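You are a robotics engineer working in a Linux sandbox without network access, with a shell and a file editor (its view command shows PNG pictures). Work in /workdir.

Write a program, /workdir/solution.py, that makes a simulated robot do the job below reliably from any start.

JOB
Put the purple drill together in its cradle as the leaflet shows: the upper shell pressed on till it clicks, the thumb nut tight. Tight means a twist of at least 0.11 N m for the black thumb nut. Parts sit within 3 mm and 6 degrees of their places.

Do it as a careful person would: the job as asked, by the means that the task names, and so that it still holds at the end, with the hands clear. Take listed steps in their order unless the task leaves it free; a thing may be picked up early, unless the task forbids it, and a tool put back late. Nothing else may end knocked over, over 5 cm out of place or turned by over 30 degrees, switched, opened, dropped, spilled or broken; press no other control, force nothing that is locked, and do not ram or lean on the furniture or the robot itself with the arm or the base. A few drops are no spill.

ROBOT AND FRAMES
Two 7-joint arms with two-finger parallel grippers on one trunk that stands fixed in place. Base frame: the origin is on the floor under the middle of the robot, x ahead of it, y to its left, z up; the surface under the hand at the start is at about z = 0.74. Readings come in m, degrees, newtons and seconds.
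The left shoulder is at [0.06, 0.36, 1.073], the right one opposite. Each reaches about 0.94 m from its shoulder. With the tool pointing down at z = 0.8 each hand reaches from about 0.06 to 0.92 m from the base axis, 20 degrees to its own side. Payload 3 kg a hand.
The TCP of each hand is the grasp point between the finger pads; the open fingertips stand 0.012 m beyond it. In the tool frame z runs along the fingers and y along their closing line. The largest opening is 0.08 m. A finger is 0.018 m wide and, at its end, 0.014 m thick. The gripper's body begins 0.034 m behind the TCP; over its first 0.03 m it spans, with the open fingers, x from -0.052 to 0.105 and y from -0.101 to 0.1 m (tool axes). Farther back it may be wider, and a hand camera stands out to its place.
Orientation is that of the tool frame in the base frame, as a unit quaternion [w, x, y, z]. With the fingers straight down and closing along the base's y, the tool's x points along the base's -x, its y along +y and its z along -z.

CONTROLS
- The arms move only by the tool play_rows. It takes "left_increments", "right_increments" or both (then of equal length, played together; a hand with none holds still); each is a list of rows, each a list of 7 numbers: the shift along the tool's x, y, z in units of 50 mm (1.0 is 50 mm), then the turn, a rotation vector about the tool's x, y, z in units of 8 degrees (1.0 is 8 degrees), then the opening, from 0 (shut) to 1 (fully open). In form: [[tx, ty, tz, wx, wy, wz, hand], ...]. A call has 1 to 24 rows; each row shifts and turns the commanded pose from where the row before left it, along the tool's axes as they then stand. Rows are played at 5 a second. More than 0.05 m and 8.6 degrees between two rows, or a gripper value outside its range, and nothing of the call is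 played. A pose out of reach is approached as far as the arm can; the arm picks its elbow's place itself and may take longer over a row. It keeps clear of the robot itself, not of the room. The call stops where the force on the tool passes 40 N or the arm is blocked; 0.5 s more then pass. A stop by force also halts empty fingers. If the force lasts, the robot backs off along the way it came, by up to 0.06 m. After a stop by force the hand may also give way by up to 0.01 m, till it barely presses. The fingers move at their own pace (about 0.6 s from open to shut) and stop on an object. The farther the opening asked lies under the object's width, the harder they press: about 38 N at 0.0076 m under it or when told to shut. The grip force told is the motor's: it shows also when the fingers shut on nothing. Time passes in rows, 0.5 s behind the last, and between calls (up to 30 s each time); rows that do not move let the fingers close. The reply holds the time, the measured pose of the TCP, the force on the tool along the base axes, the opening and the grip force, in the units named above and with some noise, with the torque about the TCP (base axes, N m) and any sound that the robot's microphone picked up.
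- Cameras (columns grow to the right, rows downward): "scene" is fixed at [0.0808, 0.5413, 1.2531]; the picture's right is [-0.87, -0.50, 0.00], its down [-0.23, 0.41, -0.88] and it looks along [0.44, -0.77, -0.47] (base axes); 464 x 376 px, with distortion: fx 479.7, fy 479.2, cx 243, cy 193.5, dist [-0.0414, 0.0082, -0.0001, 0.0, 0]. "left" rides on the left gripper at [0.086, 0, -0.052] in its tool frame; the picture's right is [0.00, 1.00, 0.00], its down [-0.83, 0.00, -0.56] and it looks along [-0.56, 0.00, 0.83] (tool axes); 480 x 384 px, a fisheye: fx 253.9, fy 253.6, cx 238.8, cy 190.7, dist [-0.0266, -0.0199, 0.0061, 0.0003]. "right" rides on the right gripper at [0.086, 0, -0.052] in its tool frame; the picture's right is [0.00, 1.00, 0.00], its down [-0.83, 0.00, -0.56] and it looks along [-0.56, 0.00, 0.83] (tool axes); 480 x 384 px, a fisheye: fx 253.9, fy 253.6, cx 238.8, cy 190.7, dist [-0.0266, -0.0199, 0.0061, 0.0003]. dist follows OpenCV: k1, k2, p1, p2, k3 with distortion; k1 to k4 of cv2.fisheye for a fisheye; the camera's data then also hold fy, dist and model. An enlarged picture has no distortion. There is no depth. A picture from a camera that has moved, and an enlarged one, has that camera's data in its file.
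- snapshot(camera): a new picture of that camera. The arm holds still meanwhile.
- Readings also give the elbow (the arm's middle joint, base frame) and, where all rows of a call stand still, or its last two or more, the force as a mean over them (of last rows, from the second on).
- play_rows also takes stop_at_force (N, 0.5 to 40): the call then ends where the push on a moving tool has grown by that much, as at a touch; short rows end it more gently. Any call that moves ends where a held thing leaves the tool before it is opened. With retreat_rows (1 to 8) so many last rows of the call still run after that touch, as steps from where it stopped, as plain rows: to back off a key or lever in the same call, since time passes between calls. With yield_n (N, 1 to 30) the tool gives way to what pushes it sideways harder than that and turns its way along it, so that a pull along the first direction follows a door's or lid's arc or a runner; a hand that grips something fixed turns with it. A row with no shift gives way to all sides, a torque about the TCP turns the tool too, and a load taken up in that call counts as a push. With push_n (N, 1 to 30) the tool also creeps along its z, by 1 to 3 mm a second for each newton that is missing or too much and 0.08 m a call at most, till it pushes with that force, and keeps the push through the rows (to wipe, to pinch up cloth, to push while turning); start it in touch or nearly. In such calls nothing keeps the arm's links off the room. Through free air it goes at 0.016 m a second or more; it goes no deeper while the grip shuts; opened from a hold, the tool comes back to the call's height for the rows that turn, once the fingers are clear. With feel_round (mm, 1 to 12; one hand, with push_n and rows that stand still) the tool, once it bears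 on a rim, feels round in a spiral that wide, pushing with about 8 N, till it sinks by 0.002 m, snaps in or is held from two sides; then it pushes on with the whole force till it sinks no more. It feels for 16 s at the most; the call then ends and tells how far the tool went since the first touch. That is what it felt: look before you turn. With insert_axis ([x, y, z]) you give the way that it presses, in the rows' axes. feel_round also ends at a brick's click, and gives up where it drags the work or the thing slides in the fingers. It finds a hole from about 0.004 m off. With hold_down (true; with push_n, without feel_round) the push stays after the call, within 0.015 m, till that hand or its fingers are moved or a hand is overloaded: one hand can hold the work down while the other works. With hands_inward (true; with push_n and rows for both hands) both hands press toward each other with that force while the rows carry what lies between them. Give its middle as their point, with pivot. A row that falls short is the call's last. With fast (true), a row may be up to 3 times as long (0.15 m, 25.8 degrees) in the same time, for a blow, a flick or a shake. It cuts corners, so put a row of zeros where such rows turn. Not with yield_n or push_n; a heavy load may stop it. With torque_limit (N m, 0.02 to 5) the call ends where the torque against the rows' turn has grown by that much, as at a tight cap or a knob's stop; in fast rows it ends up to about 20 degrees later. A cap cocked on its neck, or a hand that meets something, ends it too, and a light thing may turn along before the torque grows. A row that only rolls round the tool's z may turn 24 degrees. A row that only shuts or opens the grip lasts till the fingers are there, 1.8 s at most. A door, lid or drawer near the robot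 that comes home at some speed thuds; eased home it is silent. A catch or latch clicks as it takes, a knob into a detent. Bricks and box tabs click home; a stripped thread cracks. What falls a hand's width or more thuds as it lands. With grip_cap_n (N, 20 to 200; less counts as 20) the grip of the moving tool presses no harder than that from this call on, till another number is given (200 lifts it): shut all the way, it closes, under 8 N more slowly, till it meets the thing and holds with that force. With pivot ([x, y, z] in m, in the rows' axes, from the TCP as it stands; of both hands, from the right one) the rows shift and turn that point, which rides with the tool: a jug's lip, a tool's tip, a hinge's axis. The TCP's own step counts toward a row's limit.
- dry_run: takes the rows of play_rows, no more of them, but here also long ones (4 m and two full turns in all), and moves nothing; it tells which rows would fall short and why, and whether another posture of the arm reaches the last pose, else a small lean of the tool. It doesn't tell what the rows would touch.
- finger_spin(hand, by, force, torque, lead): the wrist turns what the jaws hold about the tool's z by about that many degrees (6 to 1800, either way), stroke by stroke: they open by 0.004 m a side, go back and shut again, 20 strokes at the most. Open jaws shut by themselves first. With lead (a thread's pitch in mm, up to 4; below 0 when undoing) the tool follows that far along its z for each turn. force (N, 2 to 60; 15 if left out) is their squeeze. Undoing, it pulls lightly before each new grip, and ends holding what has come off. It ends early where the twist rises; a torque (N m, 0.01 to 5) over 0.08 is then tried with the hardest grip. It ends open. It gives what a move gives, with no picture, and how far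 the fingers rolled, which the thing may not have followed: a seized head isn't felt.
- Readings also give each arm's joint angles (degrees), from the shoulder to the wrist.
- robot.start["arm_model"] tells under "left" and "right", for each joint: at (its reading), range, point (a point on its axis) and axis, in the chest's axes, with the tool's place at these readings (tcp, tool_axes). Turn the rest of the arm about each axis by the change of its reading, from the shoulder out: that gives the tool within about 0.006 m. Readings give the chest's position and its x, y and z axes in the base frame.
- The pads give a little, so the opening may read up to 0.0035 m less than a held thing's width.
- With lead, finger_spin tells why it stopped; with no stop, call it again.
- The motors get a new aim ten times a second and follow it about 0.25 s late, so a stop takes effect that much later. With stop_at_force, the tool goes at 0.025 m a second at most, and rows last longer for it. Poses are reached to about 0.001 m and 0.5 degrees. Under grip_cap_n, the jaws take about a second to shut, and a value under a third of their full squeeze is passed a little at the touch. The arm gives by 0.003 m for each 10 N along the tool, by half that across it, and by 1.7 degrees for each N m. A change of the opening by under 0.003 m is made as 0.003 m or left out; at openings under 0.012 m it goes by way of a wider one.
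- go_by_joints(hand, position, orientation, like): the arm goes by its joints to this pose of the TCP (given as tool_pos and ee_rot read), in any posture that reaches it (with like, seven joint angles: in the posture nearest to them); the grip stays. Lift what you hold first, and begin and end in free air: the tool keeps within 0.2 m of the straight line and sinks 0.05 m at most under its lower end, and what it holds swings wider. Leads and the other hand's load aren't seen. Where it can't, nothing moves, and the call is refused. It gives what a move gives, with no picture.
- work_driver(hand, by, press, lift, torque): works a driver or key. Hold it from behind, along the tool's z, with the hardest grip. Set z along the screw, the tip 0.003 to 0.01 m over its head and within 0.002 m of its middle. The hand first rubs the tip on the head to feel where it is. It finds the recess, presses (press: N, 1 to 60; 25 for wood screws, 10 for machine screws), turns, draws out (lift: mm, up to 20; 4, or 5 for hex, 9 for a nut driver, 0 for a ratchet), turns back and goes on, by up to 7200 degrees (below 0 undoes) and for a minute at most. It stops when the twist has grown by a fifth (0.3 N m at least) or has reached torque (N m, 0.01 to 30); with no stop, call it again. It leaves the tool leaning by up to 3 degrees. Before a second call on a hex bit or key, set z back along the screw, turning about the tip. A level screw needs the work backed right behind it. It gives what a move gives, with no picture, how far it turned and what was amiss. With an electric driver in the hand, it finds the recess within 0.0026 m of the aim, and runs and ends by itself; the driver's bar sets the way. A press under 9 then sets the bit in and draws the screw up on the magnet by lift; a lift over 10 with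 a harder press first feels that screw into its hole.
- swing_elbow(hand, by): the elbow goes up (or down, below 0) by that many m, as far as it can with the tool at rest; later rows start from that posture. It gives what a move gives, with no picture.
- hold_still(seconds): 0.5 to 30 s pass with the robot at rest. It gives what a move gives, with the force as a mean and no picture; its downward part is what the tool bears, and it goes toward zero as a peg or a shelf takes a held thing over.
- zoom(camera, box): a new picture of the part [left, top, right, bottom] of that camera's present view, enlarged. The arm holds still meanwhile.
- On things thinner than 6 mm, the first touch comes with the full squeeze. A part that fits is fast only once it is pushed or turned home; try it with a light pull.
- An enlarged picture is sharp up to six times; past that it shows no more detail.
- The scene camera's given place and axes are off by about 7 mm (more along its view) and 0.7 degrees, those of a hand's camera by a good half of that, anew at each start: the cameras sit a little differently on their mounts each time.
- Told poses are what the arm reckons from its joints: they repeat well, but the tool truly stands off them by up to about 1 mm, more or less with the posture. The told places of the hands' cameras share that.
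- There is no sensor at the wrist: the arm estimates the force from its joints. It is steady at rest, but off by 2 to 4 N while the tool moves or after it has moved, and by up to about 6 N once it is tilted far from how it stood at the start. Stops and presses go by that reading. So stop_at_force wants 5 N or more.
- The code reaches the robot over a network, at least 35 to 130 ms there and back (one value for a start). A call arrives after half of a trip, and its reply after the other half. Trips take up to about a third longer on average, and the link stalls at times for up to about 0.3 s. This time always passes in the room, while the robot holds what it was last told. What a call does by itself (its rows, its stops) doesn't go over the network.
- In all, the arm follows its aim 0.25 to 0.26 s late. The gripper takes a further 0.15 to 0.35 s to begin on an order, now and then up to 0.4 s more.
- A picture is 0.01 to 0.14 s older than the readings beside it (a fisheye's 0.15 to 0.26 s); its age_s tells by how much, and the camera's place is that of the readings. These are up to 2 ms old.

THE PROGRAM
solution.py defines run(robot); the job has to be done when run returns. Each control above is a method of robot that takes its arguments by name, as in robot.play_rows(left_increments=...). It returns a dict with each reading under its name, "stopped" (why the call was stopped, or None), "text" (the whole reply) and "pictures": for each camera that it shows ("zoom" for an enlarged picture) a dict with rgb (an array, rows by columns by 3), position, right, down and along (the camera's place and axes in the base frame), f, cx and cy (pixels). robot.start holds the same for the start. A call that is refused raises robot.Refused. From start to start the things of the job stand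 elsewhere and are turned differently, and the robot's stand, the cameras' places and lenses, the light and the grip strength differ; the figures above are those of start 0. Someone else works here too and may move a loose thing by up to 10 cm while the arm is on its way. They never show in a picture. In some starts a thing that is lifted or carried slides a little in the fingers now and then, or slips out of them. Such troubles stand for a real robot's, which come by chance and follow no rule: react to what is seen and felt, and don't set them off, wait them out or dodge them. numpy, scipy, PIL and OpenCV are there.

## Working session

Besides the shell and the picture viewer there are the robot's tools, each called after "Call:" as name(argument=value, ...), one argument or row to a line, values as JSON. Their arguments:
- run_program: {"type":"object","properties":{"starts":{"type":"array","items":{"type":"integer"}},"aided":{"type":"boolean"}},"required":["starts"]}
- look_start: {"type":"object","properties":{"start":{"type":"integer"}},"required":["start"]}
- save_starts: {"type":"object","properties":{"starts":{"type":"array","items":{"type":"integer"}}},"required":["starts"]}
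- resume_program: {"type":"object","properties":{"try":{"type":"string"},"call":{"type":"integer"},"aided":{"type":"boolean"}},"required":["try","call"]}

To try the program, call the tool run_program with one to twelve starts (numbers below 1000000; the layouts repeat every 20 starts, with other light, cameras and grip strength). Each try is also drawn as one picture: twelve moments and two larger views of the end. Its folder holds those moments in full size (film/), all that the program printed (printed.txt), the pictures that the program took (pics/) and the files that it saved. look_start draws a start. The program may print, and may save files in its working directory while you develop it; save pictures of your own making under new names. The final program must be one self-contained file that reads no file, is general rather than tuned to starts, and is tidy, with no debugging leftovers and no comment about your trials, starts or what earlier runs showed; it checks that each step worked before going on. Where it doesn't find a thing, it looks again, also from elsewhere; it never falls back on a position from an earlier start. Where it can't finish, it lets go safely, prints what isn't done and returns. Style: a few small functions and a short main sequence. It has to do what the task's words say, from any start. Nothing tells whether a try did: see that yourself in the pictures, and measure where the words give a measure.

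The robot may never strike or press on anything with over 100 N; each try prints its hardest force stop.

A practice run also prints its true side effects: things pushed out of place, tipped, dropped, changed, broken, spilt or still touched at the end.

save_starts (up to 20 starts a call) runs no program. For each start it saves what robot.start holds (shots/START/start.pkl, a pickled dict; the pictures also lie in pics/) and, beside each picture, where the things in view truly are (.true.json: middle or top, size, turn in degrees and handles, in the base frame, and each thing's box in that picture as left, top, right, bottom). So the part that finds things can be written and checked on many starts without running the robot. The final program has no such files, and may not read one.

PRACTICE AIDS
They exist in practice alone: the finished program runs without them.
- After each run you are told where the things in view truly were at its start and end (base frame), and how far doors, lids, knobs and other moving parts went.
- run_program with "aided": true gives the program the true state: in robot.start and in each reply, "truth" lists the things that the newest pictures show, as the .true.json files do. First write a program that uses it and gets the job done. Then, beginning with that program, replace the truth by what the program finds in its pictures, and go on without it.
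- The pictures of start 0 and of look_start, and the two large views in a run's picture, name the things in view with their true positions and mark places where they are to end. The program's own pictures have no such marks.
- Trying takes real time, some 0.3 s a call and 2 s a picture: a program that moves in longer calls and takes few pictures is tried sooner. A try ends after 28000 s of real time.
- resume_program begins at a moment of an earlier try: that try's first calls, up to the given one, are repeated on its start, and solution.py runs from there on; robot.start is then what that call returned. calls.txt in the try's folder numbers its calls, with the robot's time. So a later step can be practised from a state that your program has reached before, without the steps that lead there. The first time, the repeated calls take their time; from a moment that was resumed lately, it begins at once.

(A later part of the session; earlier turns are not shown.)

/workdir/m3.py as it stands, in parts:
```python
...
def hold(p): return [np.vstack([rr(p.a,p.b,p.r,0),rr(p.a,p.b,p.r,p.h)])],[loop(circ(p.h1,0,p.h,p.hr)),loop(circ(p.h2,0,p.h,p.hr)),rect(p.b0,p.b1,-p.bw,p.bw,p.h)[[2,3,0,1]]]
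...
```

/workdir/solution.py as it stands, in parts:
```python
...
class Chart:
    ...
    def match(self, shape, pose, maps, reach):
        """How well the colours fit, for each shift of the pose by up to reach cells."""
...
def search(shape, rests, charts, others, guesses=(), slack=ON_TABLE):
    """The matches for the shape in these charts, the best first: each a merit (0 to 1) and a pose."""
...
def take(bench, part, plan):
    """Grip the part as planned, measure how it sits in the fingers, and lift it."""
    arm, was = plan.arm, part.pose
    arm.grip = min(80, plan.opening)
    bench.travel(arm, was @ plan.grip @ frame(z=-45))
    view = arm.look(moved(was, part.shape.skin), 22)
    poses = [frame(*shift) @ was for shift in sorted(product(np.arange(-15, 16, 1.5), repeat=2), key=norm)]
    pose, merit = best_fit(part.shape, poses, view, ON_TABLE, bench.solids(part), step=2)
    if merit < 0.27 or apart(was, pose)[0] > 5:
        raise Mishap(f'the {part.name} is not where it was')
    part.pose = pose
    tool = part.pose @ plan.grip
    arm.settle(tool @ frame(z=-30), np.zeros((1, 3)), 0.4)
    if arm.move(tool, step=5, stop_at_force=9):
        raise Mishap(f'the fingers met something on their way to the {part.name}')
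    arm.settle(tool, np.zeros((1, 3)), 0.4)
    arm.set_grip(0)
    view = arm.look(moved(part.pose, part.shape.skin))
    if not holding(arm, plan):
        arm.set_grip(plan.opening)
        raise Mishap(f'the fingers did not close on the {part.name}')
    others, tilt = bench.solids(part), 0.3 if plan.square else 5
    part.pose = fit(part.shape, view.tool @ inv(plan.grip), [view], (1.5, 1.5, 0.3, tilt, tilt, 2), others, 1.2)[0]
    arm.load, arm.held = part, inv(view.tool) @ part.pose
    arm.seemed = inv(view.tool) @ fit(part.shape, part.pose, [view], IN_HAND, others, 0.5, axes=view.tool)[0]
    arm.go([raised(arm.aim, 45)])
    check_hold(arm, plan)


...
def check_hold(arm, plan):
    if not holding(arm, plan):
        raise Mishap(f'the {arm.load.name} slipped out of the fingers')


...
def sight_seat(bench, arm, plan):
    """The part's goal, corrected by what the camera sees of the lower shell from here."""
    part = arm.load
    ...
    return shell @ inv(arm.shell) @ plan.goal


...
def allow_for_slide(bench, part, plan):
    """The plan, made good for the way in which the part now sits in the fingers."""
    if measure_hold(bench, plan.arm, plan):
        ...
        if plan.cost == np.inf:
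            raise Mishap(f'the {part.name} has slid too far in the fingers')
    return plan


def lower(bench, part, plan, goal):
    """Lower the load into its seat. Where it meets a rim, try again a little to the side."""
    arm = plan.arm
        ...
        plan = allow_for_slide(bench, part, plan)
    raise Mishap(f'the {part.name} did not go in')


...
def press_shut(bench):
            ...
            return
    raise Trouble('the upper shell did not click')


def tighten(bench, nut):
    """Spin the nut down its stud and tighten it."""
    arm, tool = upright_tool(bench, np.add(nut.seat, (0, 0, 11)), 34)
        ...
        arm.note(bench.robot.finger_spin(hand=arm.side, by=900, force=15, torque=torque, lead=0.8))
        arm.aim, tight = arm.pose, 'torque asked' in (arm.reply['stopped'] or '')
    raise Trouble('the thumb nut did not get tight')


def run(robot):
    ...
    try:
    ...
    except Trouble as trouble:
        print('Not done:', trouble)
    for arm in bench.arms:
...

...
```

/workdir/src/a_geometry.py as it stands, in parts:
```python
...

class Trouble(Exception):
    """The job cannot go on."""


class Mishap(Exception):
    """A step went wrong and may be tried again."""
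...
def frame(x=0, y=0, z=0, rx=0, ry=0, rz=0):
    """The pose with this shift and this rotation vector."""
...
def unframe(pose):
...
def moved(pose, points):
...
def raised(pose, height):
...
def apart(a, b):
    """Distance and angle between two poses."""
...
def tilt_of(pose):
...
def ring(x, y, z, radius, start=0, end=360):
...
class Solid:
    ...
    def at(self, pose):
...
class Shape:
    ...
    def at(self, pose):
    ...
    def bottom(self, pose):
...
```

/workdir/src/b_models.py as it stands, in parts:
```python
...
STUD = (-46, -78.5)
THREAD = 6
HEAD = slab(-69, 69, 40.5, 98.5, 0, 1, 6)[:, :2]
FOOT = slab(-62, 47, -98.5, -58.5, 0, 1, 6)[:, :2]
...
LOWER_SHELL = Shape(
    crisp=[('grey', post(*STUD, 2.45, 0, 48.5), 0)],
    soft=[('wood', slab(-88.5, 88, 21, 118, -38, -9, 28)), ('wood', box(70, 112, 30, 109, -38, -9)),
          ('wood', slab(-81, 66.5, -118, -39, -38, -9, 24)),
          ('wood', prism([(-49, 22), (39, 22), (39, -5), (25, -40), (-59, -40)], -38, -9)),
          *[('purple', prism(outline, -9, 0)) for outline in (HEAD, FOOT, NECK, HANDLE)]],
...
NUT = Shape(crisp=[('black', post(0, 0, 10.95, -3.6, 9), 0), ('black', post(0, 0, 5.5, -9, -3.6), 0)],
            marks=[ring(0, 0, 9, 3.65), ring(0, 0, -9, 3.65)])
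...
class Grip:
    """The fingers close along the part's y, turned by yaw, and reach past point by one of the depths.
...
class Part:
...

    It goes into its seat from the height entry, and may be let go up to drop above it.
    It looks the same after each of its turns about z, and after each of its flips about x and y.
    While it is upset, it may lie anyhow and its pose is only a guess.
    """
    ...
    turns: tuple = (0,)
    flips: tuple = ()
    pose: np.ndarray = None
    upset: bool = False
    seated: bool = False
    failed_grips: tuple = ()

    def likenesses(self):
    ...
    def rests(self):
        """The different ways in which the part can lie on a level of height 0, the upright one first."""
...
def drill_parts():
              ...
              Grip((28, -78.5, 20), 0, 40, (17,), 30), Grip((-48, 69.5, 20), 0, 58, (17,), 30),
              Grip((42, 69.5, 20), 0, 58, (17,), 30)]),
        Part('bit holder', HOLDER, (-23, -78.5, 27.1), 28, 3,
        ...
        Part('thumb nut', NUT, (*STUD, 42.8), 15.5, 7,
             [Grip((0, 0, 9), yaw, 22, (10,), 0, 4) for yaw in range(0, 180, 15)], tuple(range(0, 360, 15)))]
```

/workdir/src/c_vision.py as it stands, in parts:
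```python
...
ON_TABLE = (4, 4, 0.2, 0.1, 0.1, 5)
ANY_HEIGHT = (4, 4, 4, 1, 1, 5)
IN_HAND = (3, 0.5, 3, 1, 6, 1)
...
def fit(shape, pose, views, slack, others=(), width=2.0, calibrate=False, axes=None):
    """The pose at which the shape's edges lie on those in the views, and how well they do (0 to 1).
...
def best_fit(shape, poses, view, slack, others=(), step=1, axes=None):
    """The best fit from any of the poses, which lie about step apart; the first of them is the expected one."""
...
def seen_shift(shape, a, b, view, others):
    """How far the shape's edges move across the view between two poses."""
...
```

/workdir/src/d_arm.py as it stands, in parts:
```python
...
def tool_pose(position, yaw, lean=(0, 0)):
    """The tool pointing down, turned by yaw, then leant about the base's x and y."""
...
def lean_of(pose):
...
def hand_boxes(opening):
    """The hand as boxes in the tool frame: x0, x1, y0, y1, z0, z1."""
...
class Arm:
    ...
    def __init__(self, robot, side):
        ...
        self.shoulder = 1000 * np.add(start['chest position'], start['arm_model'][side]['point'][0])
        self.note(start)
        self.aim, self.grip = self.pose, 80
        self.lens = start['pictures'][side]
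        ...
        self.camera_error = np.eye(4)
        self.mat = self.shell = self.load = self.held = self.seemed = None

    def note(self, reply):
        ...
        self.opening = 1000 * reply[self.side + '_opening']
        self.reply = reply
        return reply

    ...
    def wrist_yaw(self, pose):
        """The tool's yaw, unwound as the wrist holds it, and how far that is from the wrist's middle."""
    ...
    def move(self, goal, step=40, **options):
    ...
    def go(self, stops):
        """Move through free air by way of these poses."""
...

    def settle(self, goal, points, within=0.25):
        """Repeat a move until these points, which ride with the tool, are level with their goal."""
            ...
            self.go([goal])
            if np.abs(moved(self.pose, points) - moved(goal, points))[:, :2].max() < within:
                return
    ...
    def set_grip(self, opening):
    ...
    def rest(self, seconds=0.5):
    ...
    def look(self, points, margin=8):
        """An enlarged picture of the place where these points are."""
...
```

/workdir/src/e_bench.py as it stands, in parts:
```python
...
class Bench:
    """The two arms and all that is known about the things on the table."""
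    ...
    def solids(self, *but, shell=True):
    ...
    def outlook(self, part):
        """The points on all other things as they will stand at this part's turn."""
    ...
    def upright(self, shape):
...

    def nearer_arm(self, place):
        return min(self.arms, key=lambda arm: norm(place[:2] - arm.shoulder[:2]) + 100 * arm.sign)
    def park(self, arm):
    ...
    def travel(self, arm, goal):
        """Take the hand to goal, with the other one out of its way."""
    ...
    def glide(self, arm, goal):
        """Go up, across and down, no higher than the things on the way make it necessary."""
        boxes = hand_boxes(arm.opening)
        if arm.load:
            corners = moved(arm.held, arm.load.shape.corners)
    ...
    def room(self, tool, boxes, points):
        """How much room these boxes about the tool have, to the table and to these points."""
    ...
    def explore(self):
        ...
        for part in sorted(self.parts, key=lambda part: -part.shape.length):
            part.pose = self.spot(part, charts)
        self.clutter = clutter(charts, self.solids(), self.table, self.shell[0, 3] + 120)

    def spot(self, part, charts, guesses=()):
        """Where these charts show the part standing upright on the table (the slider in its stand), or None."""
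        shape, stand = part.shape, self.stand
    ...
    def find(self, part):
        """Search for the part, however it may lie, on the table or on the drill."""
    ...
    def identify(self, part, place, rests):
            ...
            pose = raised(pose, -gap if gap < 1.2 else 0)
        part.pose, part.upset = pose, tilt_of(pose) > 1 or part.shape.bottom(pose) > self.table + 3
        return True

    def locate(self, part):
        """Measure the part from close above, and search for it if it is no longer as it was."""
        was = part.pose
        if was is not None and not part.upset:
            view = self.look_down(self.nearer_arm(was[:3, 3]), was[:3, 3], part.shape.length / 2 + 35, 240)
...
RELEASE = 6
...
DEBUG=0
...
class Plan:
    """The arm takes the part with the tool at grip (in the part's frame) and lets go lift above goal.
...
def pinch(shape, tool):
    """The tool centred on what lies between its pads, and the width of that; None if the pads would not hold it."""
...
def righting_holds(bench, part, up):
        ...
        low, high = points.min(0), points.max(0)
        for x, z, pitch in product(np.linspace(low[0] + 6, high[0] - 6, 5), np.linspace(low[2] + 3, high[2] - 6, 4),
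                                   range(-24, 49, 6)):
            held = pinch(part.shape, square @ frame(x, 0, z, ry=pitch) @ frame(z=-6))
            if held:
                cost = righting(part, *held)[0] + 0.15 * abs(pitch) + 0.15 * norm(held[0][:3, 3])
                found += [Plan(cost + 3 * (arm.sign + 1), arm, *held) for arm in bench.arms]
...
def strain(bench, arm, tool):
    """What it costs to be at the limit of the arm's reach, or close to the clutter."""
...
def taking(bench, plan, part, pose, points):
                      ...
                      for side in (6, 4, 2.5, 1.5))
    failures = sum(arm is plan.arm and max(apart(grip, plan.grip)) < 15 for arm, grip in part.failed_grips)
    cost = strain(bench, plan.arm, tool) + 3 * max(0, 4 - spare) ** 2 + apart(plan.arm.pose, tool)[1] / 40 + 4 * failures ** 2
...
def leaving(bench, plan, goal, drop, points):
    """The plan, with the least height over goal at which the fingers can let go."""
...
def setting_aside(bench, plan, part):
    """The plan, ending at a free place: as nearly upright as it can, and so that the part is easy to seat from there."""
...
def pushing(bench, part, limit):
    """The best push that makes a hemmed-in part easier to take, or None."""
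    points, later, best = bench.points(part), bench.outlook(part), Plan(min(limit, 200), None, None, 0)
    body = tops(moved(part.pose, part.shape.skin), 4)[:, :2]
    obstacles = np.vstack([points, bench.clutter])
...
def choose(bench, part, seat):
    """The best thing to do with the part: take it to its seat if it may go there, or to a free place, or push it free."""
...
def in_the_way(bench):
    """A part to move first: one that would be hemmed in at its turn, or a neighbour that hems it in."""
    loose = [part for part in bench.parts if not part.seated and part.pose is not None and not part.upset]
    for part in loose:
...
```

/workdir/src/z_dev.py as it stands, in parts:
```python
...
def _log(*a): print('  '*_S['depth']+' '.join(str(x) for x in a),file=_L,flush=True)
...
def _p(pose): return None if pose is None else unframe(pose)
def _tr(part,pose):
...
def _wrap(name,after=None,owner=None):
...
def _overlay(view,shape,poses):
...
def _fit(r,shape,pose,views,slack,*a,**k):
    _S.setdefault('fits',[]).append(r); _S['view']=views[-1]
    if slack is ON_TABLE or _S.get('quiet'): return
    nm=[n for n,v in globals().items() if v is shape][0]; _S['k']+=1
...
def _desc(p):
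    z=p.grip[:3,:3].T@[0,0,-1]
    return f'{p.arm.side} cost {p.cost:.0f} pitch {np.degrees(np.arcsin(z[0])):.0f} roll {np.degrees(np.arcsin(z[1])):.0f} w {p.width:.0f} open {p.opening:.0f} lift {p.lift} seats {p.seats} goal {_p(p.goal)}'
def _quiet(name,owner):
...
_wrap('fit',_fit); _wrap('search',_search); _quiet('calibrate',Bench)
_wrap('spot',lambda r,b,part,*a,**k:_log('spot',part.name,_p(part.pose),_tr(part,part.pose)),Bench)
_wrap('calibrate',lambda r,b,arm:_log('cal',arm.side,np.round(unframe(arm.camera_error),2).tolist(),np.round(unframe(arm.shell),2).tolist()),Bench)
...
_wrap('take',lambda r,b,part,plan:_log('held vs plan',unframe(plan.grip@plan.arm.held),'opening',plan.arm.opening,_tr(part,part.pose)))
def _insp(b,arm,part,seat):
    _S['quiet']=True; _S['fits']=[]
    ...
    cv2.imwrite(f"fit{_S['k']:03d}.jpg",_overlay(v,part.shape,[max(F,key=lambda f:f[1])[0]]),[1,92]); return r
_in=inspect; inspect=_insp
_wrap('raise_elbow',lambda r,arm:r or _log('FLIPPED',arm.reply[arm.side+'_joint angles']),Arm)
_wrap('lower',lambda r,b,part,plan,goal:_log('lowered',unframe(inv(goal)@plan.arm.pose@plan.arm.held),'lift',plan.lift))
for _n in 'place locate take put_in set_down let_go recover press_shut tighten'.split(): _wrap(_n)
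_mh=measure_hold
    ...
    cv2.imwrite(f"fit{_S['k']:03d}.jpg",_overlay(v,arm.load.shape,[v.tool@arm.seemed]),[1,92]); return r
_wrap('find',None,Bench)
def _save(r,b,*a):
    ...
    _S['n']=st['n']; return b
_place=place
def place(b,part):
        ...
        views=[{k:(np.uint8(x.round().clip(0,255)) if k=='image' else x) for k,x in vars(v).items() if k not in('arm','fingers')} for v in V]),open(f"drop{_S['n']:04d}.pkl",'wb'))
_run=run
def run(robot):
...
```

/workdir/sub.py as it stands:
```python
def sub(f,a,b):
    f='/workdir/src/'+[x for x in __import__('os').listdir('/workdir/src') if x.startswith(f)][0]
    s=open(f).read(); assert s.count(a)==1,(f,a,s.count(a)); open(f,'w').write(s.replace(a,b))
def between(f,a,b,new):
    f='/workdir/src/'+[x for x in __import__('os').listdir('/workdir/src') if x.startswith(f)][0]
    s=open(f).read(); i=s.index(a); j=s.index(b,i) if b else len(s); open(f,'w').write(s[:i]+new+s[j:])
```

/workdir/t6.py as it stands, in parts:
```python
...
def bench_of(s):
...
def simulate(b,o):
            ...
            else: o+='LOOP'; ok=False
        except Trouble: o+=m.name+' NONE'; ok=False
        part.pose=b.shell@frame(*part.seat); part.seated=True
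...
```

```bash
cd /workdir && cat > src/f_job.py <<'E'


# ---------------------------------------------------------------- moving a part

def sight(bench, arm, part):
    """Measure the part once more, with the hand already over it."""
    was = part.pose
    view = arm.look(moved(was, part.shape.skin), 22)
    poses = [frame(*shift) @ was for shift in sorted(product(np.arange(-15, 16, 1.5), repeat=2), key=norm)]
    pose, merit = best_fit(part.shape, poses, view, ON_TABLE, bench.solids(part), step=2)
    if merit < 0.3 or apart(was, pose)[0] > 5:
        raise Mishap(f'the {part.name} is not where it was')
    part.pose = pose


def reach_for(arm, tool, approach):
    """Bring the fingers in gently from a little way off."""
    arm.settle(approach)
    if arm.move(tool, step=5, stop_at_force=9) and arm.move(tool, step=3, stop_at_force=9):
        raise Mishap('the fingers met something on their way in')
    arm.settle(tool)


def take(bench, part, plan):
    """Grip the part as planned, measure how it sits in the fingers, and lift it."""
    arm = plan.arm
    arm.grip = min(80, plan.opening)
    bench.travel(arm, part.pose @ plan.grip @ frame(z=-45))
    sight(bench, arm, part)
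    reach_for(arm, part.pose @ plan.grip, part.pose @ plan.grip @ frame(z=-30))
    arm.load, arm.held = part, inv(plan.grip)
    arm.set_grip(0)
    view = arm.look(moved(part.pose, part.shape.skin))
    arm.width = arm.opening
    if abs(arm.opening + 1 - plan.width) > (3 if plan.square else 5):
        let_go(arm, plan.opening)
        raise Mishap(f'the fingers did not close on the {part.name}')
    others, tilt = bench.solids(part), 0.3 if plan.square else 5
    part.pose = fit(part.shape, view.tool @ arm.held, [view], (1.5, 1.5, 0.3, tilt, tilt, 2), others, 1.2)[0]
    arm.held = inv(view.tool) @ part.pose
    arm.seemed = inv(view.tool) @ fit(part.shape, part.pose, [view], IN_HAND, others, 0.5, axes=view.tool)[0]
    arm.go([raised(arm.aim, 45)])
    check_hold(arm)


def check_hold(arm):
    if abs(arm.opening - arm.width) > 3:
        raise Mishap(f'the {arm.load.name} slipped out of the fingers')


def measure_hold(bench, arm):
    """See whether the load has slid in the fingers, and note where it now sits. Returns whether it has."""
    shape, others = arm.load.shape, bench.solids(arm.load)
    view = arm.look(moved(arm.pose @ arm.held, shape.skin), 24)
    check_hold(arm)
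    slides = [frame()] + [frame(x, 0, z + 7, ry=ry) @ frame(z=-7)
                          for x, z, ry in product(range(-7, 8), range(-4, 9), range(-21, 22, 3))]
    poses = [view.tool @ slide @ arm.seemed for slide in slides]
    seems = best_fit(shape, poses, view, IN_HAND, others, axes=view.tool)[0]
    if seen_shift(shape, poses[0], seems, view, others) < 0.5:
        return False
    seems = inv(view.tool) @ seems
    arm.held, arm.seemed = seems @ inv(arm.seemed) @ arm.held, seems
    return True


def let_go(arm, opening):
    """Open the fingers this far and draw them back."""
    arm.set_grip(opening)
    arm.rest()
    arm.load = None
    arm.go([arm.aim @ frame(z=-20), raised(arm.aim @ frame(z=-20), 30)])


def set_down(bench, part, plan):
    arm = plan.arm
    bench.travel(arm, raised(plan.goal, 30) @ inv(arm.held))
    measure_hold(bench, arm)
    arm.go([raised(plan.goal, 10) @ inv(arm.held)])
    arm.move(raised(plan.goal, 0.3) @ inv(arm.held), step=3, stop_at_force=8)
    check_hold(arm)
    let_go(arm, plan.width + RELEASE)
    part.pose, part.upset = plan.goal, not bench.stands(part, plan.goal)


def nudge(bench, part, plan):
    """Push the part over the mat with the shut fingers."""
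    arm, start, end = plan.arm, part.pose @ plan.grip, plan.goal @ plan.grip
    way = (end - start)[:3, 3] / apart(start, end)[0]
    arm.grip = 0
    bench.travel(arm, raised(start, 30))
    reach_for(arm, start, raised(start, 25))
    arm.move(frame(*3 * way) @ end, step=5, stop_at_force=11)
    arm.go([frame(*-5 * way) @ arm.aim, frame(*-5 * way) @ raised(arm.aim, 45)])
    part.pose = plan.goal


def recover(bench):
    """Lift the hands clear of the table, and put down what they still hold."""
    for arm in bench.arms:
        arm.rest()
        part, arm.aim, arm.width = arm.load, arm.pose, arm.opening
        if part:
            part.pose = frame(*(arm.pose @ arm.held)[:2, 3]) @ bench.upright(part.shape)
            arm.load = part if arm.opening > 2 else None
        arm.move(raised(arm.aim, max(0, bench.table + 130 - arm.aim[2, 3])))
        if arm.load:
            set_down(bench, part, setting_aside(bench, Plan(0, arm, inv(arm.held), arm.opening + 1), part))


# ---------------------------------------------------------------- seating a part

def sight_seat(bench, arm, plan):
    """The part's goal, corrected by what the camera sees of the lower shell from here."""
    part = arm.load
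    view = arm.look(ring(*plan.goal[:2, 3], arm.shell[2, 3], 55))
    others = [*bench.solids(part, shell=False), *part.shape.at(view.tool @ arm.held)]
    shell = fit(LOWER_SHELL, arm.shell, [view], (0.7, 0.7, 0.3, 0.05, 0.05, 0.2), others, 0.8)[0]
    return shell @ inv(arm.shell) @ plan.goal


def allow_for_slide(bench, part, plan):
    """The plan, made good for the way in which the part now sits in the fingers."""
    if measure_hold(bench, plan.arm):
        plan = leaving(bench, replace(plan, grip=inv(plan.arm.held)), plan.goal, part.drop + 1, bench.points(part))
        if plan.cost == np.inf:
            raise Mishap(f'the {part.name} has slid too far in the fingers')
    return plan


def lower(bench, part, plan, goal):
    """Lower the load into its seat. Where it meets a rim, try again a little to the side."""
    arm = plan.arm
    for x, y in [(0, 0), (0, 0), *ring(0, 0, 0, 0.9)[:-1:10, :2], *ring(0, 0, 0, 1.7)[:-1:5, :2]]:
        there, lift = frame(x, y) @ goal, max(plan.lift, part.proud)
        arm.settle(raised(there, part.entry + 2) @ inv(arm.held), moved(arm.held, part.shape.corners), 0.3)
        arm.move(raised(there, lift) @ inv(arm.held), step=2, stop_at_force=11 if part.shape is NUT else 7)
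        check_hold(arm)
        height = (arm.pose @ arm.held - goal)[2, 3]
        if height < lift + 3:
            return
        arm.go([raised(arm.aim, part.entry + 4 - height)])
        plan = allow_for_slide(bench, part, plan)
    raise Mishap(f'the {part.name} did not go in')


def inspect(bench, arm, part):
    """Measure the part where it should now sit."""
    seat = arm.shell @ frame(*part.seat)
    view = arm.look(moved(seat, part.shape.skin), 16)
    poses = [raised(seat, z) @ frame(rx=rx, ry=ry)
             for z, rx, ry in product(range(14), *[(0, -5, 5, -10, 10, -15, 15)] * 2)]
    part.pose, merit = best_fit(part.shape, poses, view, (0.7, 0.7, 3, 3, 3, 1.5), bench.solids(part))
    if merit < 0.3:
        raise Mishap(f'the {part.name} is not seen in its seat')


def sits(part, shell, proud):
    """Whether the part lies in its seat, or no higher over it than proud."""
    offs = [unframe(inv(shell @ frame(*part.seat)) @ part.pose @ same) for same in part.likenesses()]
    return any(norm(off[:2]) < 2.5 and off[2] < proud + 2 and norm(off[3:5]) < 5 and abs(off[5]) < 8 for off in offs)


def upright_tool(bench, point, opening):
    """The arm and the upright tool pose that best suit this point of the lower shell's frame."""
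    points, boxes = bench.points(), hand_boxes(opening)
    choices = [(arm, tool_pose(moved(arm.shell, point), yaw)) for arm in bench.arms for yaw in range(0, 360, 15)]
    return min(choices, key=lambda choice: strain(bench, *choice) + 0.05 * choice[0].wrist_yaw(choice[1])[1]
               + 2 * choice[0].sign - min(5, bench.room(raised(choice[1], 2), boxes, points)))


def press(bench, point, force):
    """Press down with the shut fingers on this point of the lower shell's frame. Returns the arm that did it."""
    arm, tool = upright_tool(bench, np.add(point, (0, 0, 12)), 0)
    arm.grip = 0
    bench.travel(arm, raised(tool, 25))
    arm.go([raised(tool, 5)])
    arm.move(raised(tool, -6 - 0.4 * force), step=1.2, stop_at_force=force)
    arm.go([raised(tool, 40)])
    return arm


def put_in(bench, part, plan):
    """Carry the load to its seat and see that it is down in it; if it is not, give it a light push."""
    arm = plan.arm
    bench.travel(arm, raised(plan.goal, part.entry + 12) @ inv(arm.held))
    plan = allow_for_slide(bench, part, plan)
    lower(bench, part, plan, sight_seat(bench, arm, plan))
    part.pose = plan.goal
    let_go(arm, plan.width + RELEASE)
    inspect(bench, arm, part)
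    if not sits(part, arm.shell, part.proud) and not part.proud:
        points = moved(inv(arm.shell) @ part.pose, part.shape.skin)
        arm = press(bench, points[points[:, 2] > points[:, 2].max() - 2].mean(0), 9)
        inspect(bench, arm, part)
    if not sits(part, arm.shell, part.proud):
        raise Mishap(f'the {part.name} is not down in its seat')


def place(bench, part):
    """Get the part into its seat, first moving it or others aside where that is needed."""
    for _ in range(20):
        mover = next((other for other in bench.parts if other.upset), None) or in_the_way(bench) or part
        was_upset = mover.upset
        bench.locate(mover)
        if mover is part and sits(part, bench.shell, part.proud):
            break
        if was_upset and not mover.upset:
            continue
        mover.upset = True
        plan = choose(bench, mover, seat=mover is part)
        mover.tried_grips += ((plan.arm, plan.grip),)
        if plan.action == 'push':
            nudge(bench, mover, plan)
            continue
        take(bench, mover, plan)
        if plan.action == 'seat':
            put_in(bench, part, plan)
            break
        set_down(bench, mover, plan)
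    else:
        raise Mishap(f'the {part.name} could not be got ready to go in')
    part.pose, part.upset, part.seated = bench.shell @ frame(*part.seat), False, True


# ---------------------------------------------------------------- closing the drill

def press_shut(bench, shell):
    """Press on the upper shell till it clicks, and see that it is down."""
    for point, force in product(((-5, 15, 22), (-18, -30, 22), (-10, 62, 28)), (30, 37)):
        arm = press(bench, point, force)
        inspect(bench, arm, shell)
        if arm.heard_click and sits(shell, arm.shell, 0):
            return
    raise Mishap('the upper shell did not click')


def tighten(bench, nut):
    """Spin the nut down its stud till it is tight."""
    arm, tool = upright_tool(bench, np.add(nut.seat, (0, 0, 11)), 34)
    arm.grip, tight = 34, False
    bench.travel(arm, raised(tool, 30))
    for torque in [0.18] * 6 + [0.14] * 2:
        inspect(bench, arm, nut)
        height = (nut.pose - arm.shell)[2, 3] - nut.seat[2]
        if tight and height < 2.5:
            return arm.go([raised(arm.aim, 40)])
        arm.settle(raised(tool, max(0, height - 1)))
        arm.note(bench.robot.finger_spin(hand=arm.side, by=900, force=15, torque=torque, lead=0.8))
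        arm.aim, tight = arm.pose, 'torque asked' in (arm.reply['stopped'] or '')
    raise Mishap('the thumb nut did not get tight')


def withdraw(bench):
    recover(bench)
    for arm in bench.arms:
        bench.park(arm)


def attempt(bench, step, *parts):
    """Do the step, getting clear and starting it again after each mishap. Returns whether it was done."""
    for mishaps in range(8):
        try:
            if mishaps:
                recover(bench)
            step(bench, *parts)
            return True
        except (Mishap, bench.robot.Refused) as mishap:
            print('Mishap:', mishap)
    return False


def run(robot):
    bench = Bench(robot)
    *inner, shell, holder, nut = bench.parts
    steps = [('find the cradle and the parts', Bench.explore),
             *[(f'put in the {part.name}', place, part) for part in inner],
             ('put on the upper shell', place, shell), ('press it shut', press_shut, shell),
             ('put on the bit holder', place, holder), ('put on the thumb nut', place, nut), ('tighten it', tighten, nut)]
    try:
        while steps and attempt(bench, *steps[0][1:]):
            steps.pop(0)
    finally:
        attempt(bench, withdraw)
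        print('Not done: ' + ', '.join(step[0] for step in steps) if steps else 'The drill is together.')
E
python - <<'E'
from sub import *
import re
sub('a','''class Trouble(Exception):
    """The job cannot go on."""


''','')
sub('b','''    It goes into its seat from the height entry, and may be let go up to drop above it.
''','''    It goes into its seat from the height entry, and may be let go up to drop above it.
    Till it is pressed or screwed home, it stands proud by so much.
''')
sub('b','''    flips: tuple = ()
''','''    flips: tuple = ()
    proud: float = 0
''')
sub('b','failed_grips: tuple','tried_grips: tuple')
sub('b','THREAD = 6\n','')
sub('b',"Grip((42, 69.5, 20), 0, 58, (17,), 30)]),","Grip((42, 69.5, 20), 0, 58, (17,), 30)], proud=3),")
sub('b',"tuple(range(0, 360, 15)))]","tuple(range(0, 360, 15)), proud=6)]")
sub('d','self.mat = self.shell = self.load = self.held = self.seemed = None','self.mat = self.shell = self.load = self.held = self.seemed = self.width = None')
sub('d','''        self.note(start)
''','''        self.heard_click = False
        self.note(start)
''')
sub('d','''        self.reply = reply
''','''        self.heard_click |= 'snap' in reply['text']
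        self.reply = reply
''')
sub('d','def settle(self, goal, points, within=0.25):','def settle(self, goal, points=np.zeros((1, 3)), tolerance=0.4):')
sub('d','.max() < within:','.max() < tolerance:')
s=open('src/e_bench.py').read().replace('Trouble','Mishap').replace('DEBUG=0\n','').replace('failed_grips','tried_grips')
s=re.sub(r' *if DEBUG: .*\n','',s)
open('src/e_bench.py','w').write(s)
sub('e','''    failures = sum(arm is plan.arm and max(apart(grip, plan.grip)) < 15 for arm, grip in part.tried_grips)
    cost = strain(bench, plan.arm, tool) + 3 * max(0, 4 - spare) ** 2 + apart(plan.arm.pose, tool)[1] / 40 + 4 * failures ** 2''','''    tries = sum(arm is plan.arm and max(apart(grip, plan.grip)) < 15 for arm, grip in part.tried_grips)
    cost = strain(bench, plan.arm, tool) + 3 * max(0, 4 - spare) ** 2 + apart(plan.arm.pose, tool)[1] / 40 + 3 * tries ** 2''')
sub('e','boxes = hand_boxes(arm.opening)\n','boxes = hand_boxes(max(arm.opening, arm.grip))\n')
sub('e','''    def nearer_arm(''','''    def stands(self, part, pose):
        """Whether the part would stand upright on the table at this pose."""
        return tilt_of(pose) < 1 and part.shape.bottom(pose) < self.table + 3.5

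    def nearer_arm(''')
sub('e','pose, tilt_of(pose) > 1 or part.shape.bottom(pose) > self.table + 3\n','pose, not self.stands(part, pose)\n')
sub('e','''            part.pose = self.spot(part, charts)
''','''            part.pose = self.spot(part, charts)
        for part in self.parts:
            if part.pose is None:
                self.find(part)
''')
sub('e','if was is not None and not part.upset:','if not part.upset:')
sub('e',"if not part.seated and part.pose is not None and not part.upset]","if not part.seated]")
sub('e','''    points, later, best = bench.points(part), bench.outlook(part), Plan(min(limit, 200), None, None, 0)
''','''    if part.shape.bottom(part.pose) > bench.table + 1.5:
        return None
    points, later, best = bench.points(part), bench.outlook(part), Plan(min(limit, 200), None, None, 0)
''')
E
sed -i 's/except Trouble/except Mishap/' t6.py t12.py; grep -n "Trouble" src/*.py | head; python - <<'E'
import pickle
s=pickle.load(open('/workdir/shots/0/start.pkl','rb')); print([k for k in s]); print('snap' in s['text'], 'click' in s['text'])
E
```

```text
src/z_dev.py:36:        except (Mishap,Trouble) as e:
src/z_dev.py:110:    except (Trouble,Mishap) as e:
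['stopped', 'text', 'clock', 'left_tool_pos', 'left_ee_rot', 'left_wrist_force', 'left_ft_torque', 'left_opening', 'left_finger_force', 'left_joint angles', 'left_elbow', 'right_tool_pos', 'right_ee_rot', 'right_wrist_force', 'right_ft_torque', 'right_opening', 'right_finger_force', 'right_joint angles', 'right_elbow', 'chest position', 'chest axes', 'pictures', 'arm_model']
False False
```

```bash
cd /workdir && python - <<'E'
from sub import *
sub('f',"""    if merit < 0.3:
        raise Mishap(f'the {part.name} is not seen""","""    if merit < 0.25:
        raise Mishap(f'the {part.name} is not seen""")
sub('f',"if arm.heard_click and sits(shell, arm.shell, 0):","if any(ear.heard_click for ear in bench.arms) and sits(shell, arm.shell, 0):")
sub('z',"except (Mishap,Trouble) as e:","except Mishap as e:")
sub('z',"seats {p.seats}","{p.action}")
sub('z',"open {p.opening:.0f}","open {p.opening or 0:.0f}")
sub('z',"_log('spot',part.name,_p(part.pose),_tr(part,part.pose))","_log('spot',part.name,_p(r),_tr(part,r))")
between('z','def _insp(','_in=inspect','''def _insp(b,arm,part):
    _S['quiet']=True; _S['fits']=[]
    try: _in(b,arm,part)
    finally:
        _S['quiet']=False
        F=_S['fits']; _S['k']+=1; v=_S['view']; seat=arm.shell@frame(*part.seat)
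        _log(f"#{_S['n']} inspect{_S['k']}",part.name,unframe(inv(seat)@part.pose),round(float(max(f[1] for f in F)),2),'' if sits(part,arm.shell,part.proud) else 'NOTSIT',_tr(part,part.pose))
        cv2.imwrite(f"fit{_S['k']:03d}.jpg",_overlay(v,part.shape,[part.pose]),[1,92])
''')
between('z',"for _n in 'place","_wrap('find'",'''for _n in 'place take put_in set_down nudge let_go recover press press_shut tighten withdraw'.split(): _wrap(_n)
_wrap('locate',None,Bench); _wrap('unwind',None,Arm)
_mh=measure_hold
def measure_hold(b,arm):
    was=arm.seemed; _S['quiet']=True; _S['fits']=[]
    try: r=_mh(b,arm)
    finally: _S['quiet']=False
    F=_S['fits']; _S['k']+=1; v=_S['view']; best=max(F,key=lambda f:f[1]+0.02*(f is F[0]))
    _log(f"#{_S['n']} hold{_S['k']}",'SLID' if r else 'same',unframe(inv(v.tool)@best[0]@inv(was)),arm.load.name,'shift',round(float(seen_shift(arm.load.shape,v.tool@was,best[0],v,b.solids(arm.load))),2),[round(float(f[1]),2) for f in F],'op',round(arm.opening,1))
    cv2.imwrite(f"fit{_S['k']:03d}.jpg",_overlay(v,arm.load.shape,[v.tool@arm.seemed]),[1,92]); return r
_sg=sight
def sight(b,arm,part):
    was=part.pose; _S['quiet']=True; _S['fits']=[]
    try: _sg(b,arm,part)
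    finally:
        _S['quiet']=False; F=_S['fits']; _S['k']+=1; best=max(F,key=lambda f:f[1]+0.02*(f is F[0]))
        _log(f"#{_S['n']} sight{_S['k']}",unframe(inv(was)@best[0]),[round(float(f[1]),2) for f in F],_tr(part,best[0]))
        cv2.imwrite(f"fit{_S['k']:03d}.jpg",_overlay(_S['view'],part.shape,[best[0]]),[1,92])
_rg=recognise
def recognise(shape,rests,charts,others,guesses=()):
    _S['quiet']=True; _S['fits']=[]
    try: r=_rg(shape,rests,charts,others,guesses)
    finally: _S['quiet']=False
    _S['k']+=1; m=[f[1] for f in _S['fits'] if f[0] is r]
    _log(f"#{_S['n']} recognise{_S['k']}",_p(r),np.round(m,2).tolist())
    ims=[cv2.resize(_overlay(c.view,shape,[] if r is None else [r]),(400,400)) for c in charts]
    cv2.imwrite(f"fit{_S['k']:03d}.jpg",np.hstack(ims),[1,92]); return r
_wrap('identify',lambda r,b,part,*a:_log('FOUND' if r else 'not here',part.name,_p(part.pose),'tilt',part.pose is not None and round(tilt_of(part.pose)),'upset',part.upset,_tr(part,part.pose)),Bench)
''')
between('z',"_place=place","_run=run","")
sub('z',"if slack is ON_TABLE or _S.get('quiet'): return","if slack is ON_TABLE or slack is ANY_HEIGHT or _S.get('quiet'): return")
E
cat > sm <<'E'
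#!/usr/bin/env python
import sys,glob,re
for d in sorted(glob.glob(f'/workdir/runs/{sys.argv[1]}*'),key=lambda d:int(d.split('start')[1])):
    try: L=open(d+'/log.txt').read().split('\n')
    except OSError: print(d,'no log'); continue
    out=[]; n=0
    for l in L:
        s=l.strip(); m=re.match(r'#(\d+)',s)
        if m: n=m.group(1)
        if s.startswith('!!'):
            t=f'#{n} '+re.sub(r'!! Mishap |stopped in row \d+ \(\w+ hand\): |; the commanded.*','',s)[:90]
            if not out or out[-1]!=t: out.append(t)
        elif s.startswith(('LOST','FLIP','Traceback','END','NOTE','not here')) or 'Error' in s: out.append(s[:120])
        elif s.startswith('FOUND'): out.append(re.sub(r'\[.*?\] ','',s,1)[:110])
        elif ' SLID ' in s: out.append(s.split(' [0.')[0].split(' op ')[0] if False else re.sub(r' \[[0-9., ]*\] op.*','',s))
        elif 'NOTSIT' in s: out.append(s[:110])
        elif s.startswith('plan') and (int(s.split()[3].replace('inf','999'))>60 or ' push ' in s): out.append(f'#{n} '+s.split('goal')[0])
        elif re.search(r"stop_at_force': (7|9|11)} STOP: the force",s): out.append(f'#{n} touch')
    print('==',d.split('/')[-1],' | '.join(out))
E
./mk && python -m pyflakes solution.py 2>/dev/null | head; sed -n 1,200p src/z_dev.py | tail -22
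```

```text
    _S['k']+=1; m=[f[1] for f in _S['fits'] if f[0] is r]
    _log(f"#{_S['n']} recognise{_S['k']}",_p(r),np.round(m,2).tolist())
    ims=[cv2.resize(_overlay(c.view,shape,[] if r is None else [r]),(400,400)) for c in charts]
    cv2.imwrite(f"fit{_S['k']:03d}.jpg",np.hstack(ims),[1,92]); return r
_wrap('identify',lambda r,b,part,*a:_log('FOUND' if r else 'not here',part.name,_p(part.pose),'tilt',part.pose is not None and round(tilt_of(part.pose)),'upset',part.upset,_tr(part,part.pose)),Bench)
_wrap('find',None,Bench)
def _save(r,b,*a):
    st=dict(n=_S['n'],b={k:v for k,v in vars(b).items() if k not in('robot','arms','parts')},parts=[{k:v for k,v in vars(p).items() if k not in ('shape','grips','seat','entry','drop','turns','name')} for p in b.parts],
            arms=[{k:v for k,v in vars(a).items() if k not in('robot','reply','load')} for a in b.arms])
    _pk.dump(st,open(f"state{_S['n']:04d}.pkl",'wb')); _log('CHECKPOINT',_S['n'])
_wrap('place',_save); _wrap('explore',_save,Bench)
def _restore(robot,path):
    st=_pk.load(open(path,'rb')); b=Bench.__new__(Bench); vars(b).update(st['b']); b.robot=robot; b.parts=drill_parts(); b.arms=[]
    for p,v in zip(b.parts,st['parts']): vars(p).update(v)
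    for v in st['arms']:
        a=Arm.__new__(Arm); vars(a).update(v); a.robot=robot; a.load=None; b.arms.append(a)
    _S['n']=st['n']; return b
_run=run
def run(robot):
    try: (globals().get('_resume') or _run)(_Rb(robot))
    except Exception: _log(_tb.format_exc()); print(_tb.format_exc()[-600:])
    _log('END',_S['n'],f"{_t.time()-_S['t0']:.0f}s")
```

```bash
cd /workdir && cat > t23.py <<'E'
from t6 import *
b=bench_of(int(sys.argv[1])); rng=np.random.default_rng(int(sys.argv[1]))
for i in map(int,sys.argv[2:]):
    part=b.parts[i]; home=part.pose
    for rest in part.rests()[1:]:
        part.pose=frame(*home[:2,3],740,rz=rng.uniform(0,360))@rest; o=f'{part.name} up={part.pose[2,:3].round().astype(int)}'
        for k in range(4):
            t0=time.time()
            try: p=choose(b,part,True)
            except Mishap as e: o+=' '+str(e); break
            if p.action=='push': o+=' PUSH'; part.pose=p.goal; continue
            tilt=min(tilt_of(p.goal@s) for s in part.likenesses())
            a,c=part.pose@p.grip,p.goal@p.grip
            o+=f' | {p.arm.side[0]}{p.cost:.0f} w{p.width:.0f} take{lean_of(a).round()} put{lean_of(c).round()} tilt{tilt:.0f} fall{part.shape.bottom(p.goal)-740:.0f} {time.time()-t0:.0f}s'
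            g=min((p.goal@s for s in part.likenesses()),key=tilt_of)
            up=np.eye(3)[np.abs(g[2,:3]).argmax()]*np.sign(g[2,:3]); ax=np.cross(up,g[2,:3]); ax=ax/(norm(ax)+1e-9)*np.degrees(np.arcsin(norm(ax)))
            g=g@frame(0,0,0,*ax); part.pose=raised(g,740-part.shape.bottom(g))
            if tilt_of(part.pose)<1: break
        print(o,flush=True)
    part.pose=home
E
(OMP_NUM_THREADS=1 python t23.py 8 0 1 2 3 4 > tmp/o1.txt 2>&1 & OMP_NUM_THREADS=1 python t23.py 2 5 6 7 8 9 > tmp/o2.txt 2>&1; wait); cat tmp/o1.txt tmp/o2.txt
```

```text
gearbox up=[0 1 0] | r15 w43 take[ 0. -0.] put[13. 27.] tilt60 fall0 4s | r15 w43 take[0. 0.] put[25. 17.] tilt60 fall0 1s | r14 w43 take[0. 0.] put[13. 27.] tilt60 fall0 1s | r15 w43 take[0. 0.] put[25. 17.] tilt60 fall0 1s
trigger switch up=[ 0  0 -1] | r1 w32 take[ -2. -24.] put[-66. -29.] tilt84 fall0 2s | r6 w32 take[22. 10.] put[-51.   0.] tilt15 fall0 2s
trigger switch up=[0 1 0] | r10 w53 take[-18.  38.] put[ 21. -12.] tilt24 fall0 2s
trigger switch up=[ 0 -1  0] | r11 w53 take[-9. 35.] put[24. -0.] tilt30 fall0 2s
trigger switch up=[-1  0  0] | r3 w32 take[18. 16.] put[55. 31.] tilt3 fall11 1s
trigger switch up=[1 0 0] | r4 w32 take[15. 19.] put[-55. -31.] tilt3 fall11 2s
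direction slider up=[0 1 0] there is no way to grip the direction slider
direction slider up=[-1  0  0] there is no way to grip the direction slider
speed board up=[ 0  0 -1] | r4 w22 take[19. 15.] put[-72.   0.] tilt84 fall6 3s | r3 w22 take[24. -0.] put[-49. -28.] tilt9 fall1 2s
speed board up=[0 1 0] | r7 w22 take[-24.   3.] put[-52. -30.] tilt6 fall9 1s
speed board up=[-1  0  0] | r6 w40 take[-24.   1.] put[-52. -30.] tilt6 fall9 3s
work light up=[0 1 0] | r1 w26 take[  2. -24.] put[-28.  49.] tilt9 fall9 2s
work light up=[-1  0  0] | r2 w18 take[-23.  -7.] put[-30.  52.] tilt6 fall12 1s
work light up=[1 0 0] | r2 w18 take[-22.  -9.] put[-30.  52.] tilt6 fall11 1s
contact block up=[0 1 0] | r3 w38 take[20. 13.] put[-30. -52.] tilt6 fall10 2s
contact block up=[ 0 -1  0] | r5 w38 take[-19. -14.] put[-30. -52.] tilt6 fall9 2s
contact block up=[-1  0  0] | r2 w35 take[24. -3.] put[-28. -49.] tilt9 fall11 1s
upper shell up=[ 0  0 -1] | r18 w58 take[17. -7.] put[-23. -52.] tilt106 fall0 2s | r28 w20 take[0. 0.] put[  0. -30.] tilt60 fall0 3s | l30 w20 take[ 6. -0.] put[ 15. -26.] tilt60 fall0 0s | l30 w20 take[5. 3.] put[ 15. -26.] tilt60 fall0 0s
bit holder up=[ 0  0 -1] | r16 w18 take[-2.  6.] put[-31. -67.] tilt100 fall0 3s | r4 w18 take[10. 22.] put[-25.  44.] tilt15 fall0 2s
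bit holder up=[0 1 0] | r8 w64 take[-6. 36.] put[ 21. -12.] tilt30 fall0 2s
bit holder up=[ 0 -1  0] | r6 w64 take[23. 35.] put[ 21. -12.] tilt24 fall0 2s
thumb nut up=[ 0  0 -1] | r1 w22 take[  9. -22.] put[-30.  52.] tilt96 fall9 3s | r1 w22 take[ 12. -21.] put[ 0. 57.] tilt9 fall10 3s
thumb nut up=[0 1 0] | r4 w22 take[14. 19.] put[-28.  49.] tilt9 fall10 4s
```

```bash
cd /workdir && python - <<'E'
from sub import *
sub('e','''        for x, z, pitch in product(np.linspace(low[0] + 6, high[0] - 6, 5), np.linspace(low[2] + 3, high[2] - 6, 4),
                                   range(-24, 49, 6)):
            held = pinch(part.shape, square @ frame(x, 0, z, ry=pitch) @ frame(z=-6))
''','''        for x, tip, pitch in product(np.linspace(low[0] + 6, high[0] - 6, 5), np.linspace(low[2] + 7, high[2] - 1, 5),
                                     range(-24, 49, 6)):
            held = pinch(part.shape, square @ frame(x, 0, tip - 9 * np.sin(np.radians(abs(pitch))), ry=pitch) @ frame(z=-12))
''')
E
(OMP_NUM_THREADS=1 python t23.py 8 0 1 2 3 4 > tmp/o1.txt 2>&1 & OMP_NUM_THREADS=1 python t23.py 2 5 6 8 9 > tmp/o2.txt 2>&1; wait); cat tmp/o1.txt tmp/o2.txt
```

```text
gearbox up=[0 1 0] | r1 w12 take[ 11. -21.] put[-33.  57.] tilt0 fall0 3s
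trigger switch up=[ 0  0 -1] | r1 w32 take[ -2. -24.] put[69. 22.] tilt84 fall0 2s | r5 w32 take[-23.  -8.] put[-55.  31.] tilt3 fall9 3s
trigger switch up=[0 1 0] | r10 w53 take[-5. 11.] put[-57. -33.] tilt12 fall12 3s
trigger switch up=[ 0 -1  0] | r8 w28 take[-3. 12.] put[55. 31.] tilt15 fall3 2s
trigger switch up=[-1  0  0] | r3 w32 take[18. 16.] put[55. 31.] tilt3 fall9 1s
trigger switch up=[1 0 0] | r4 w32 take[15. 19.] put[-55. -31.] tilt3 fall8 3s
direction slider up=[0 1 0] there is no way to grip the direction slider
direction slider up=[-1  0  0] | r57 w54 take[ 33. -34.] put[15. 26.] tilt60 fall6 5s | r1 w14 take[ -6. -17.] put[-72.   0.] tilt0 fall0 3s
speed board up=[ 0  0 -1] | r3 w22 take[19. 15.] put[-72.   0.] tilt84 fall4 3s | r4 w22 take[24. -0.] put[-49. -28.] tilt9 fall2 3s
speed board up=[0 1 0] | r7 w22 take[-24.   3.] put[-55. -31.] tilt3 fall10 2s
speed board up=[-1  0  0] | r6 w40 take[-24.   1.] put[-55. -31.] tilt3 fall11 3s
work light up=[0 1 0] | r1 w26 take[  2. -24.] put[-30.  52.] tilt6 fall10 2s
work light up=[-1  0  0] | r2 w18 take[-23.  -7.] put[-30.  52.] tilt6 fall10 3s
work light up=[1 0 0] | r2 w18 take[-22.  -9.] put[-30.  52.] tilt6 fall9 2s
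contact block up=[0 1 0] | r3 w38 take[20. 13.] put[-31. -55.] tilt3 fall11 3s
contact block up=[ 0 -1  0] | r5 w38 take[-19. -14.] put[-31. -55.] tilt3 fall10 3s
contact block up=[-1  0  0] | r2 w20 take[24. -3.] put[-30. -52.] tilt6 fall4 2s
bit holder up=[ 0  0 -1] | r6 w18 take[17. -7.] put[-69.   0.] tilt93 fall2 4s | r2 w18 take[24. -0.] put[-27. -47.] tilt12 fall0 3s
bit holder up=[0 1 0] | r3 w64 take[23.  8.] put[57. -7.] tilt9 fall12 3s
bit holder up=[ 0 -1  0] | r19 w64 take[-2. 12.] put[-59. -14.] tilt42 fall12 3s
thumb nut up=[ 0  0 -1] | r1 w22 take[-13. -20.] put[-30.  52.] tilt96 fall9 4s | r1 w22 take[ 12. -21.] put[ 0. 60.] tilt6 fall11 4s
thumb nut up=[0 1 0] | r2 w22 take[-22.  -9.] put[-30.  52.] tilt6 fall11 1s
```

```bash
cd /workdir && python - <<'E'
from sub import *
sub('e',"0.15 * abs(pitch) + 0.15 * norm(held[0][:3, 3])","0.15 * abs(pitch) + (norm(held[0][:3, 3]) / 8) ** 2")
E
sed -i 's/^for i in map/b.stand=None\nfor i in map/' t23.py; (OMP_NUM_THREADS=1 python t23.py 8 0 1 2 3 4 > tmp/o1.txt 2>&1 & OMP_NUM_THREADS=1 python t23.py 2 5 6 8 9 > tmp/o2.txt 2>&1; wait); cat tmp/o1.txt tmp/o2.txt
```

```text
gearbox up=[0 1 0] | r5 w42 take[ 26. -10.] put[-30.  -8.] tilt39 fall0 4s
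trigger switch up=[ 0  0 -1] | r1 w32 take[ -2. -24.] put[62. 36.] tilt84 fall2 2s | r2 w32 take[-21. -12.] put[31. 55.] tilt3 fall9 3s
trigger switch up=[0 1 0] | r11 w53 take[-18.  38.] put[ 21. -12.] tilt24 fall0 3s
trigger switch up=[ 0 -1  0] | r9 w28 take[-3. 12.] put[-55. -31.] tilt15 fall3 2s
trigger switch up=[-1  0  0] | r3 w32 take[18. 16.] put[-55. -31.] tilt3 fall9 1s
trigger switch up=[1 0 0] | r5 w32 take[15. 19.] put[-55. -31.] tilt3 fall8 2s
direction slider up=[0 1 0] | r3 w24 take[22. -9.] put[-57. -33.] tilt0 fall4 3s
direction slider up=[-1  0  0] | r2 w9 take[-17. -17.] put[-57. -33.] tilt0 fall4 3s
speed board up=[ 0  0 -1] | r4 w22 take[19. 15.] put[-62. -36.] tilt84 fall4 3s | r3 w22 take[21. 12.] put[-63.   0.] tilt3 fall10 3s
speed board up=[0 1 0] | r7 w22 take[-24.   3.] put[-63.   0.] tilt3 fall10 1s
speed board up=[-1  0  0] | r6 w40 take[-24.   1.] put[-55. -31.] tilt3 fall11 3s
work light up=[0 1 0] | r1 w26 take[  2. -24.] put[-30.  52.] tilt6 fall10 2s
work light up=[-1  0  0] | r2 w18 take[-23.  -7.] put[-30.  52.] tilt6 fall10 3s
work light up=[1 0 0] | r2 w18 take[-22.  -9.] put[-30.  52.] tilt6 fall9 2s
contact block up=[0 1 0] | r3 w38 take[20. 13.] put[-31. -55.] tilt3 fall11 3s
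contact block up=[ 0 -1  0] | r6 w38 take[-19. -14.] put[-31. -55.] tilt3 fall10 3s
contact block up=[-1  0  0] | r2 w35 take[24. -3.] put[-49. -28.] tilt9 fall11 2s
bit holder up=[ 0  0 -1] | r5 w18 take[17. -7.] put[-34. -60.] tilt93 fall2 3s | r8 w18 take[12. 21.] put[-47.  27.] tilt12 fall0 3s
bit holder up=[0 1 0] | r3 w64 take[23.  8.] put[-47.  27.] tilt12 fall9 3s
bit holder up=[ 0 -1  0] | r19 w64 take[-2. 12.] put[-58.  17.] tilt42 fall12 4s
thumb nut up=[ 0  0 -1] | r1 w22 take[-13. -20.] put[-52. -30.] tilt96 fall9 4s | r3 w22 take[21. 12.] put[-30. -52.] tilt6 fall11 4s
thumb nut up=[0 1 0] | r2 w22 take[-22.  -9.] put[-52. -30.] tilt6 fall11 1s
```

```bash
cd /workdir && ./mk && rm -rf src_bak3 && cp -r src src_bak3
```

```text
(no output)
```

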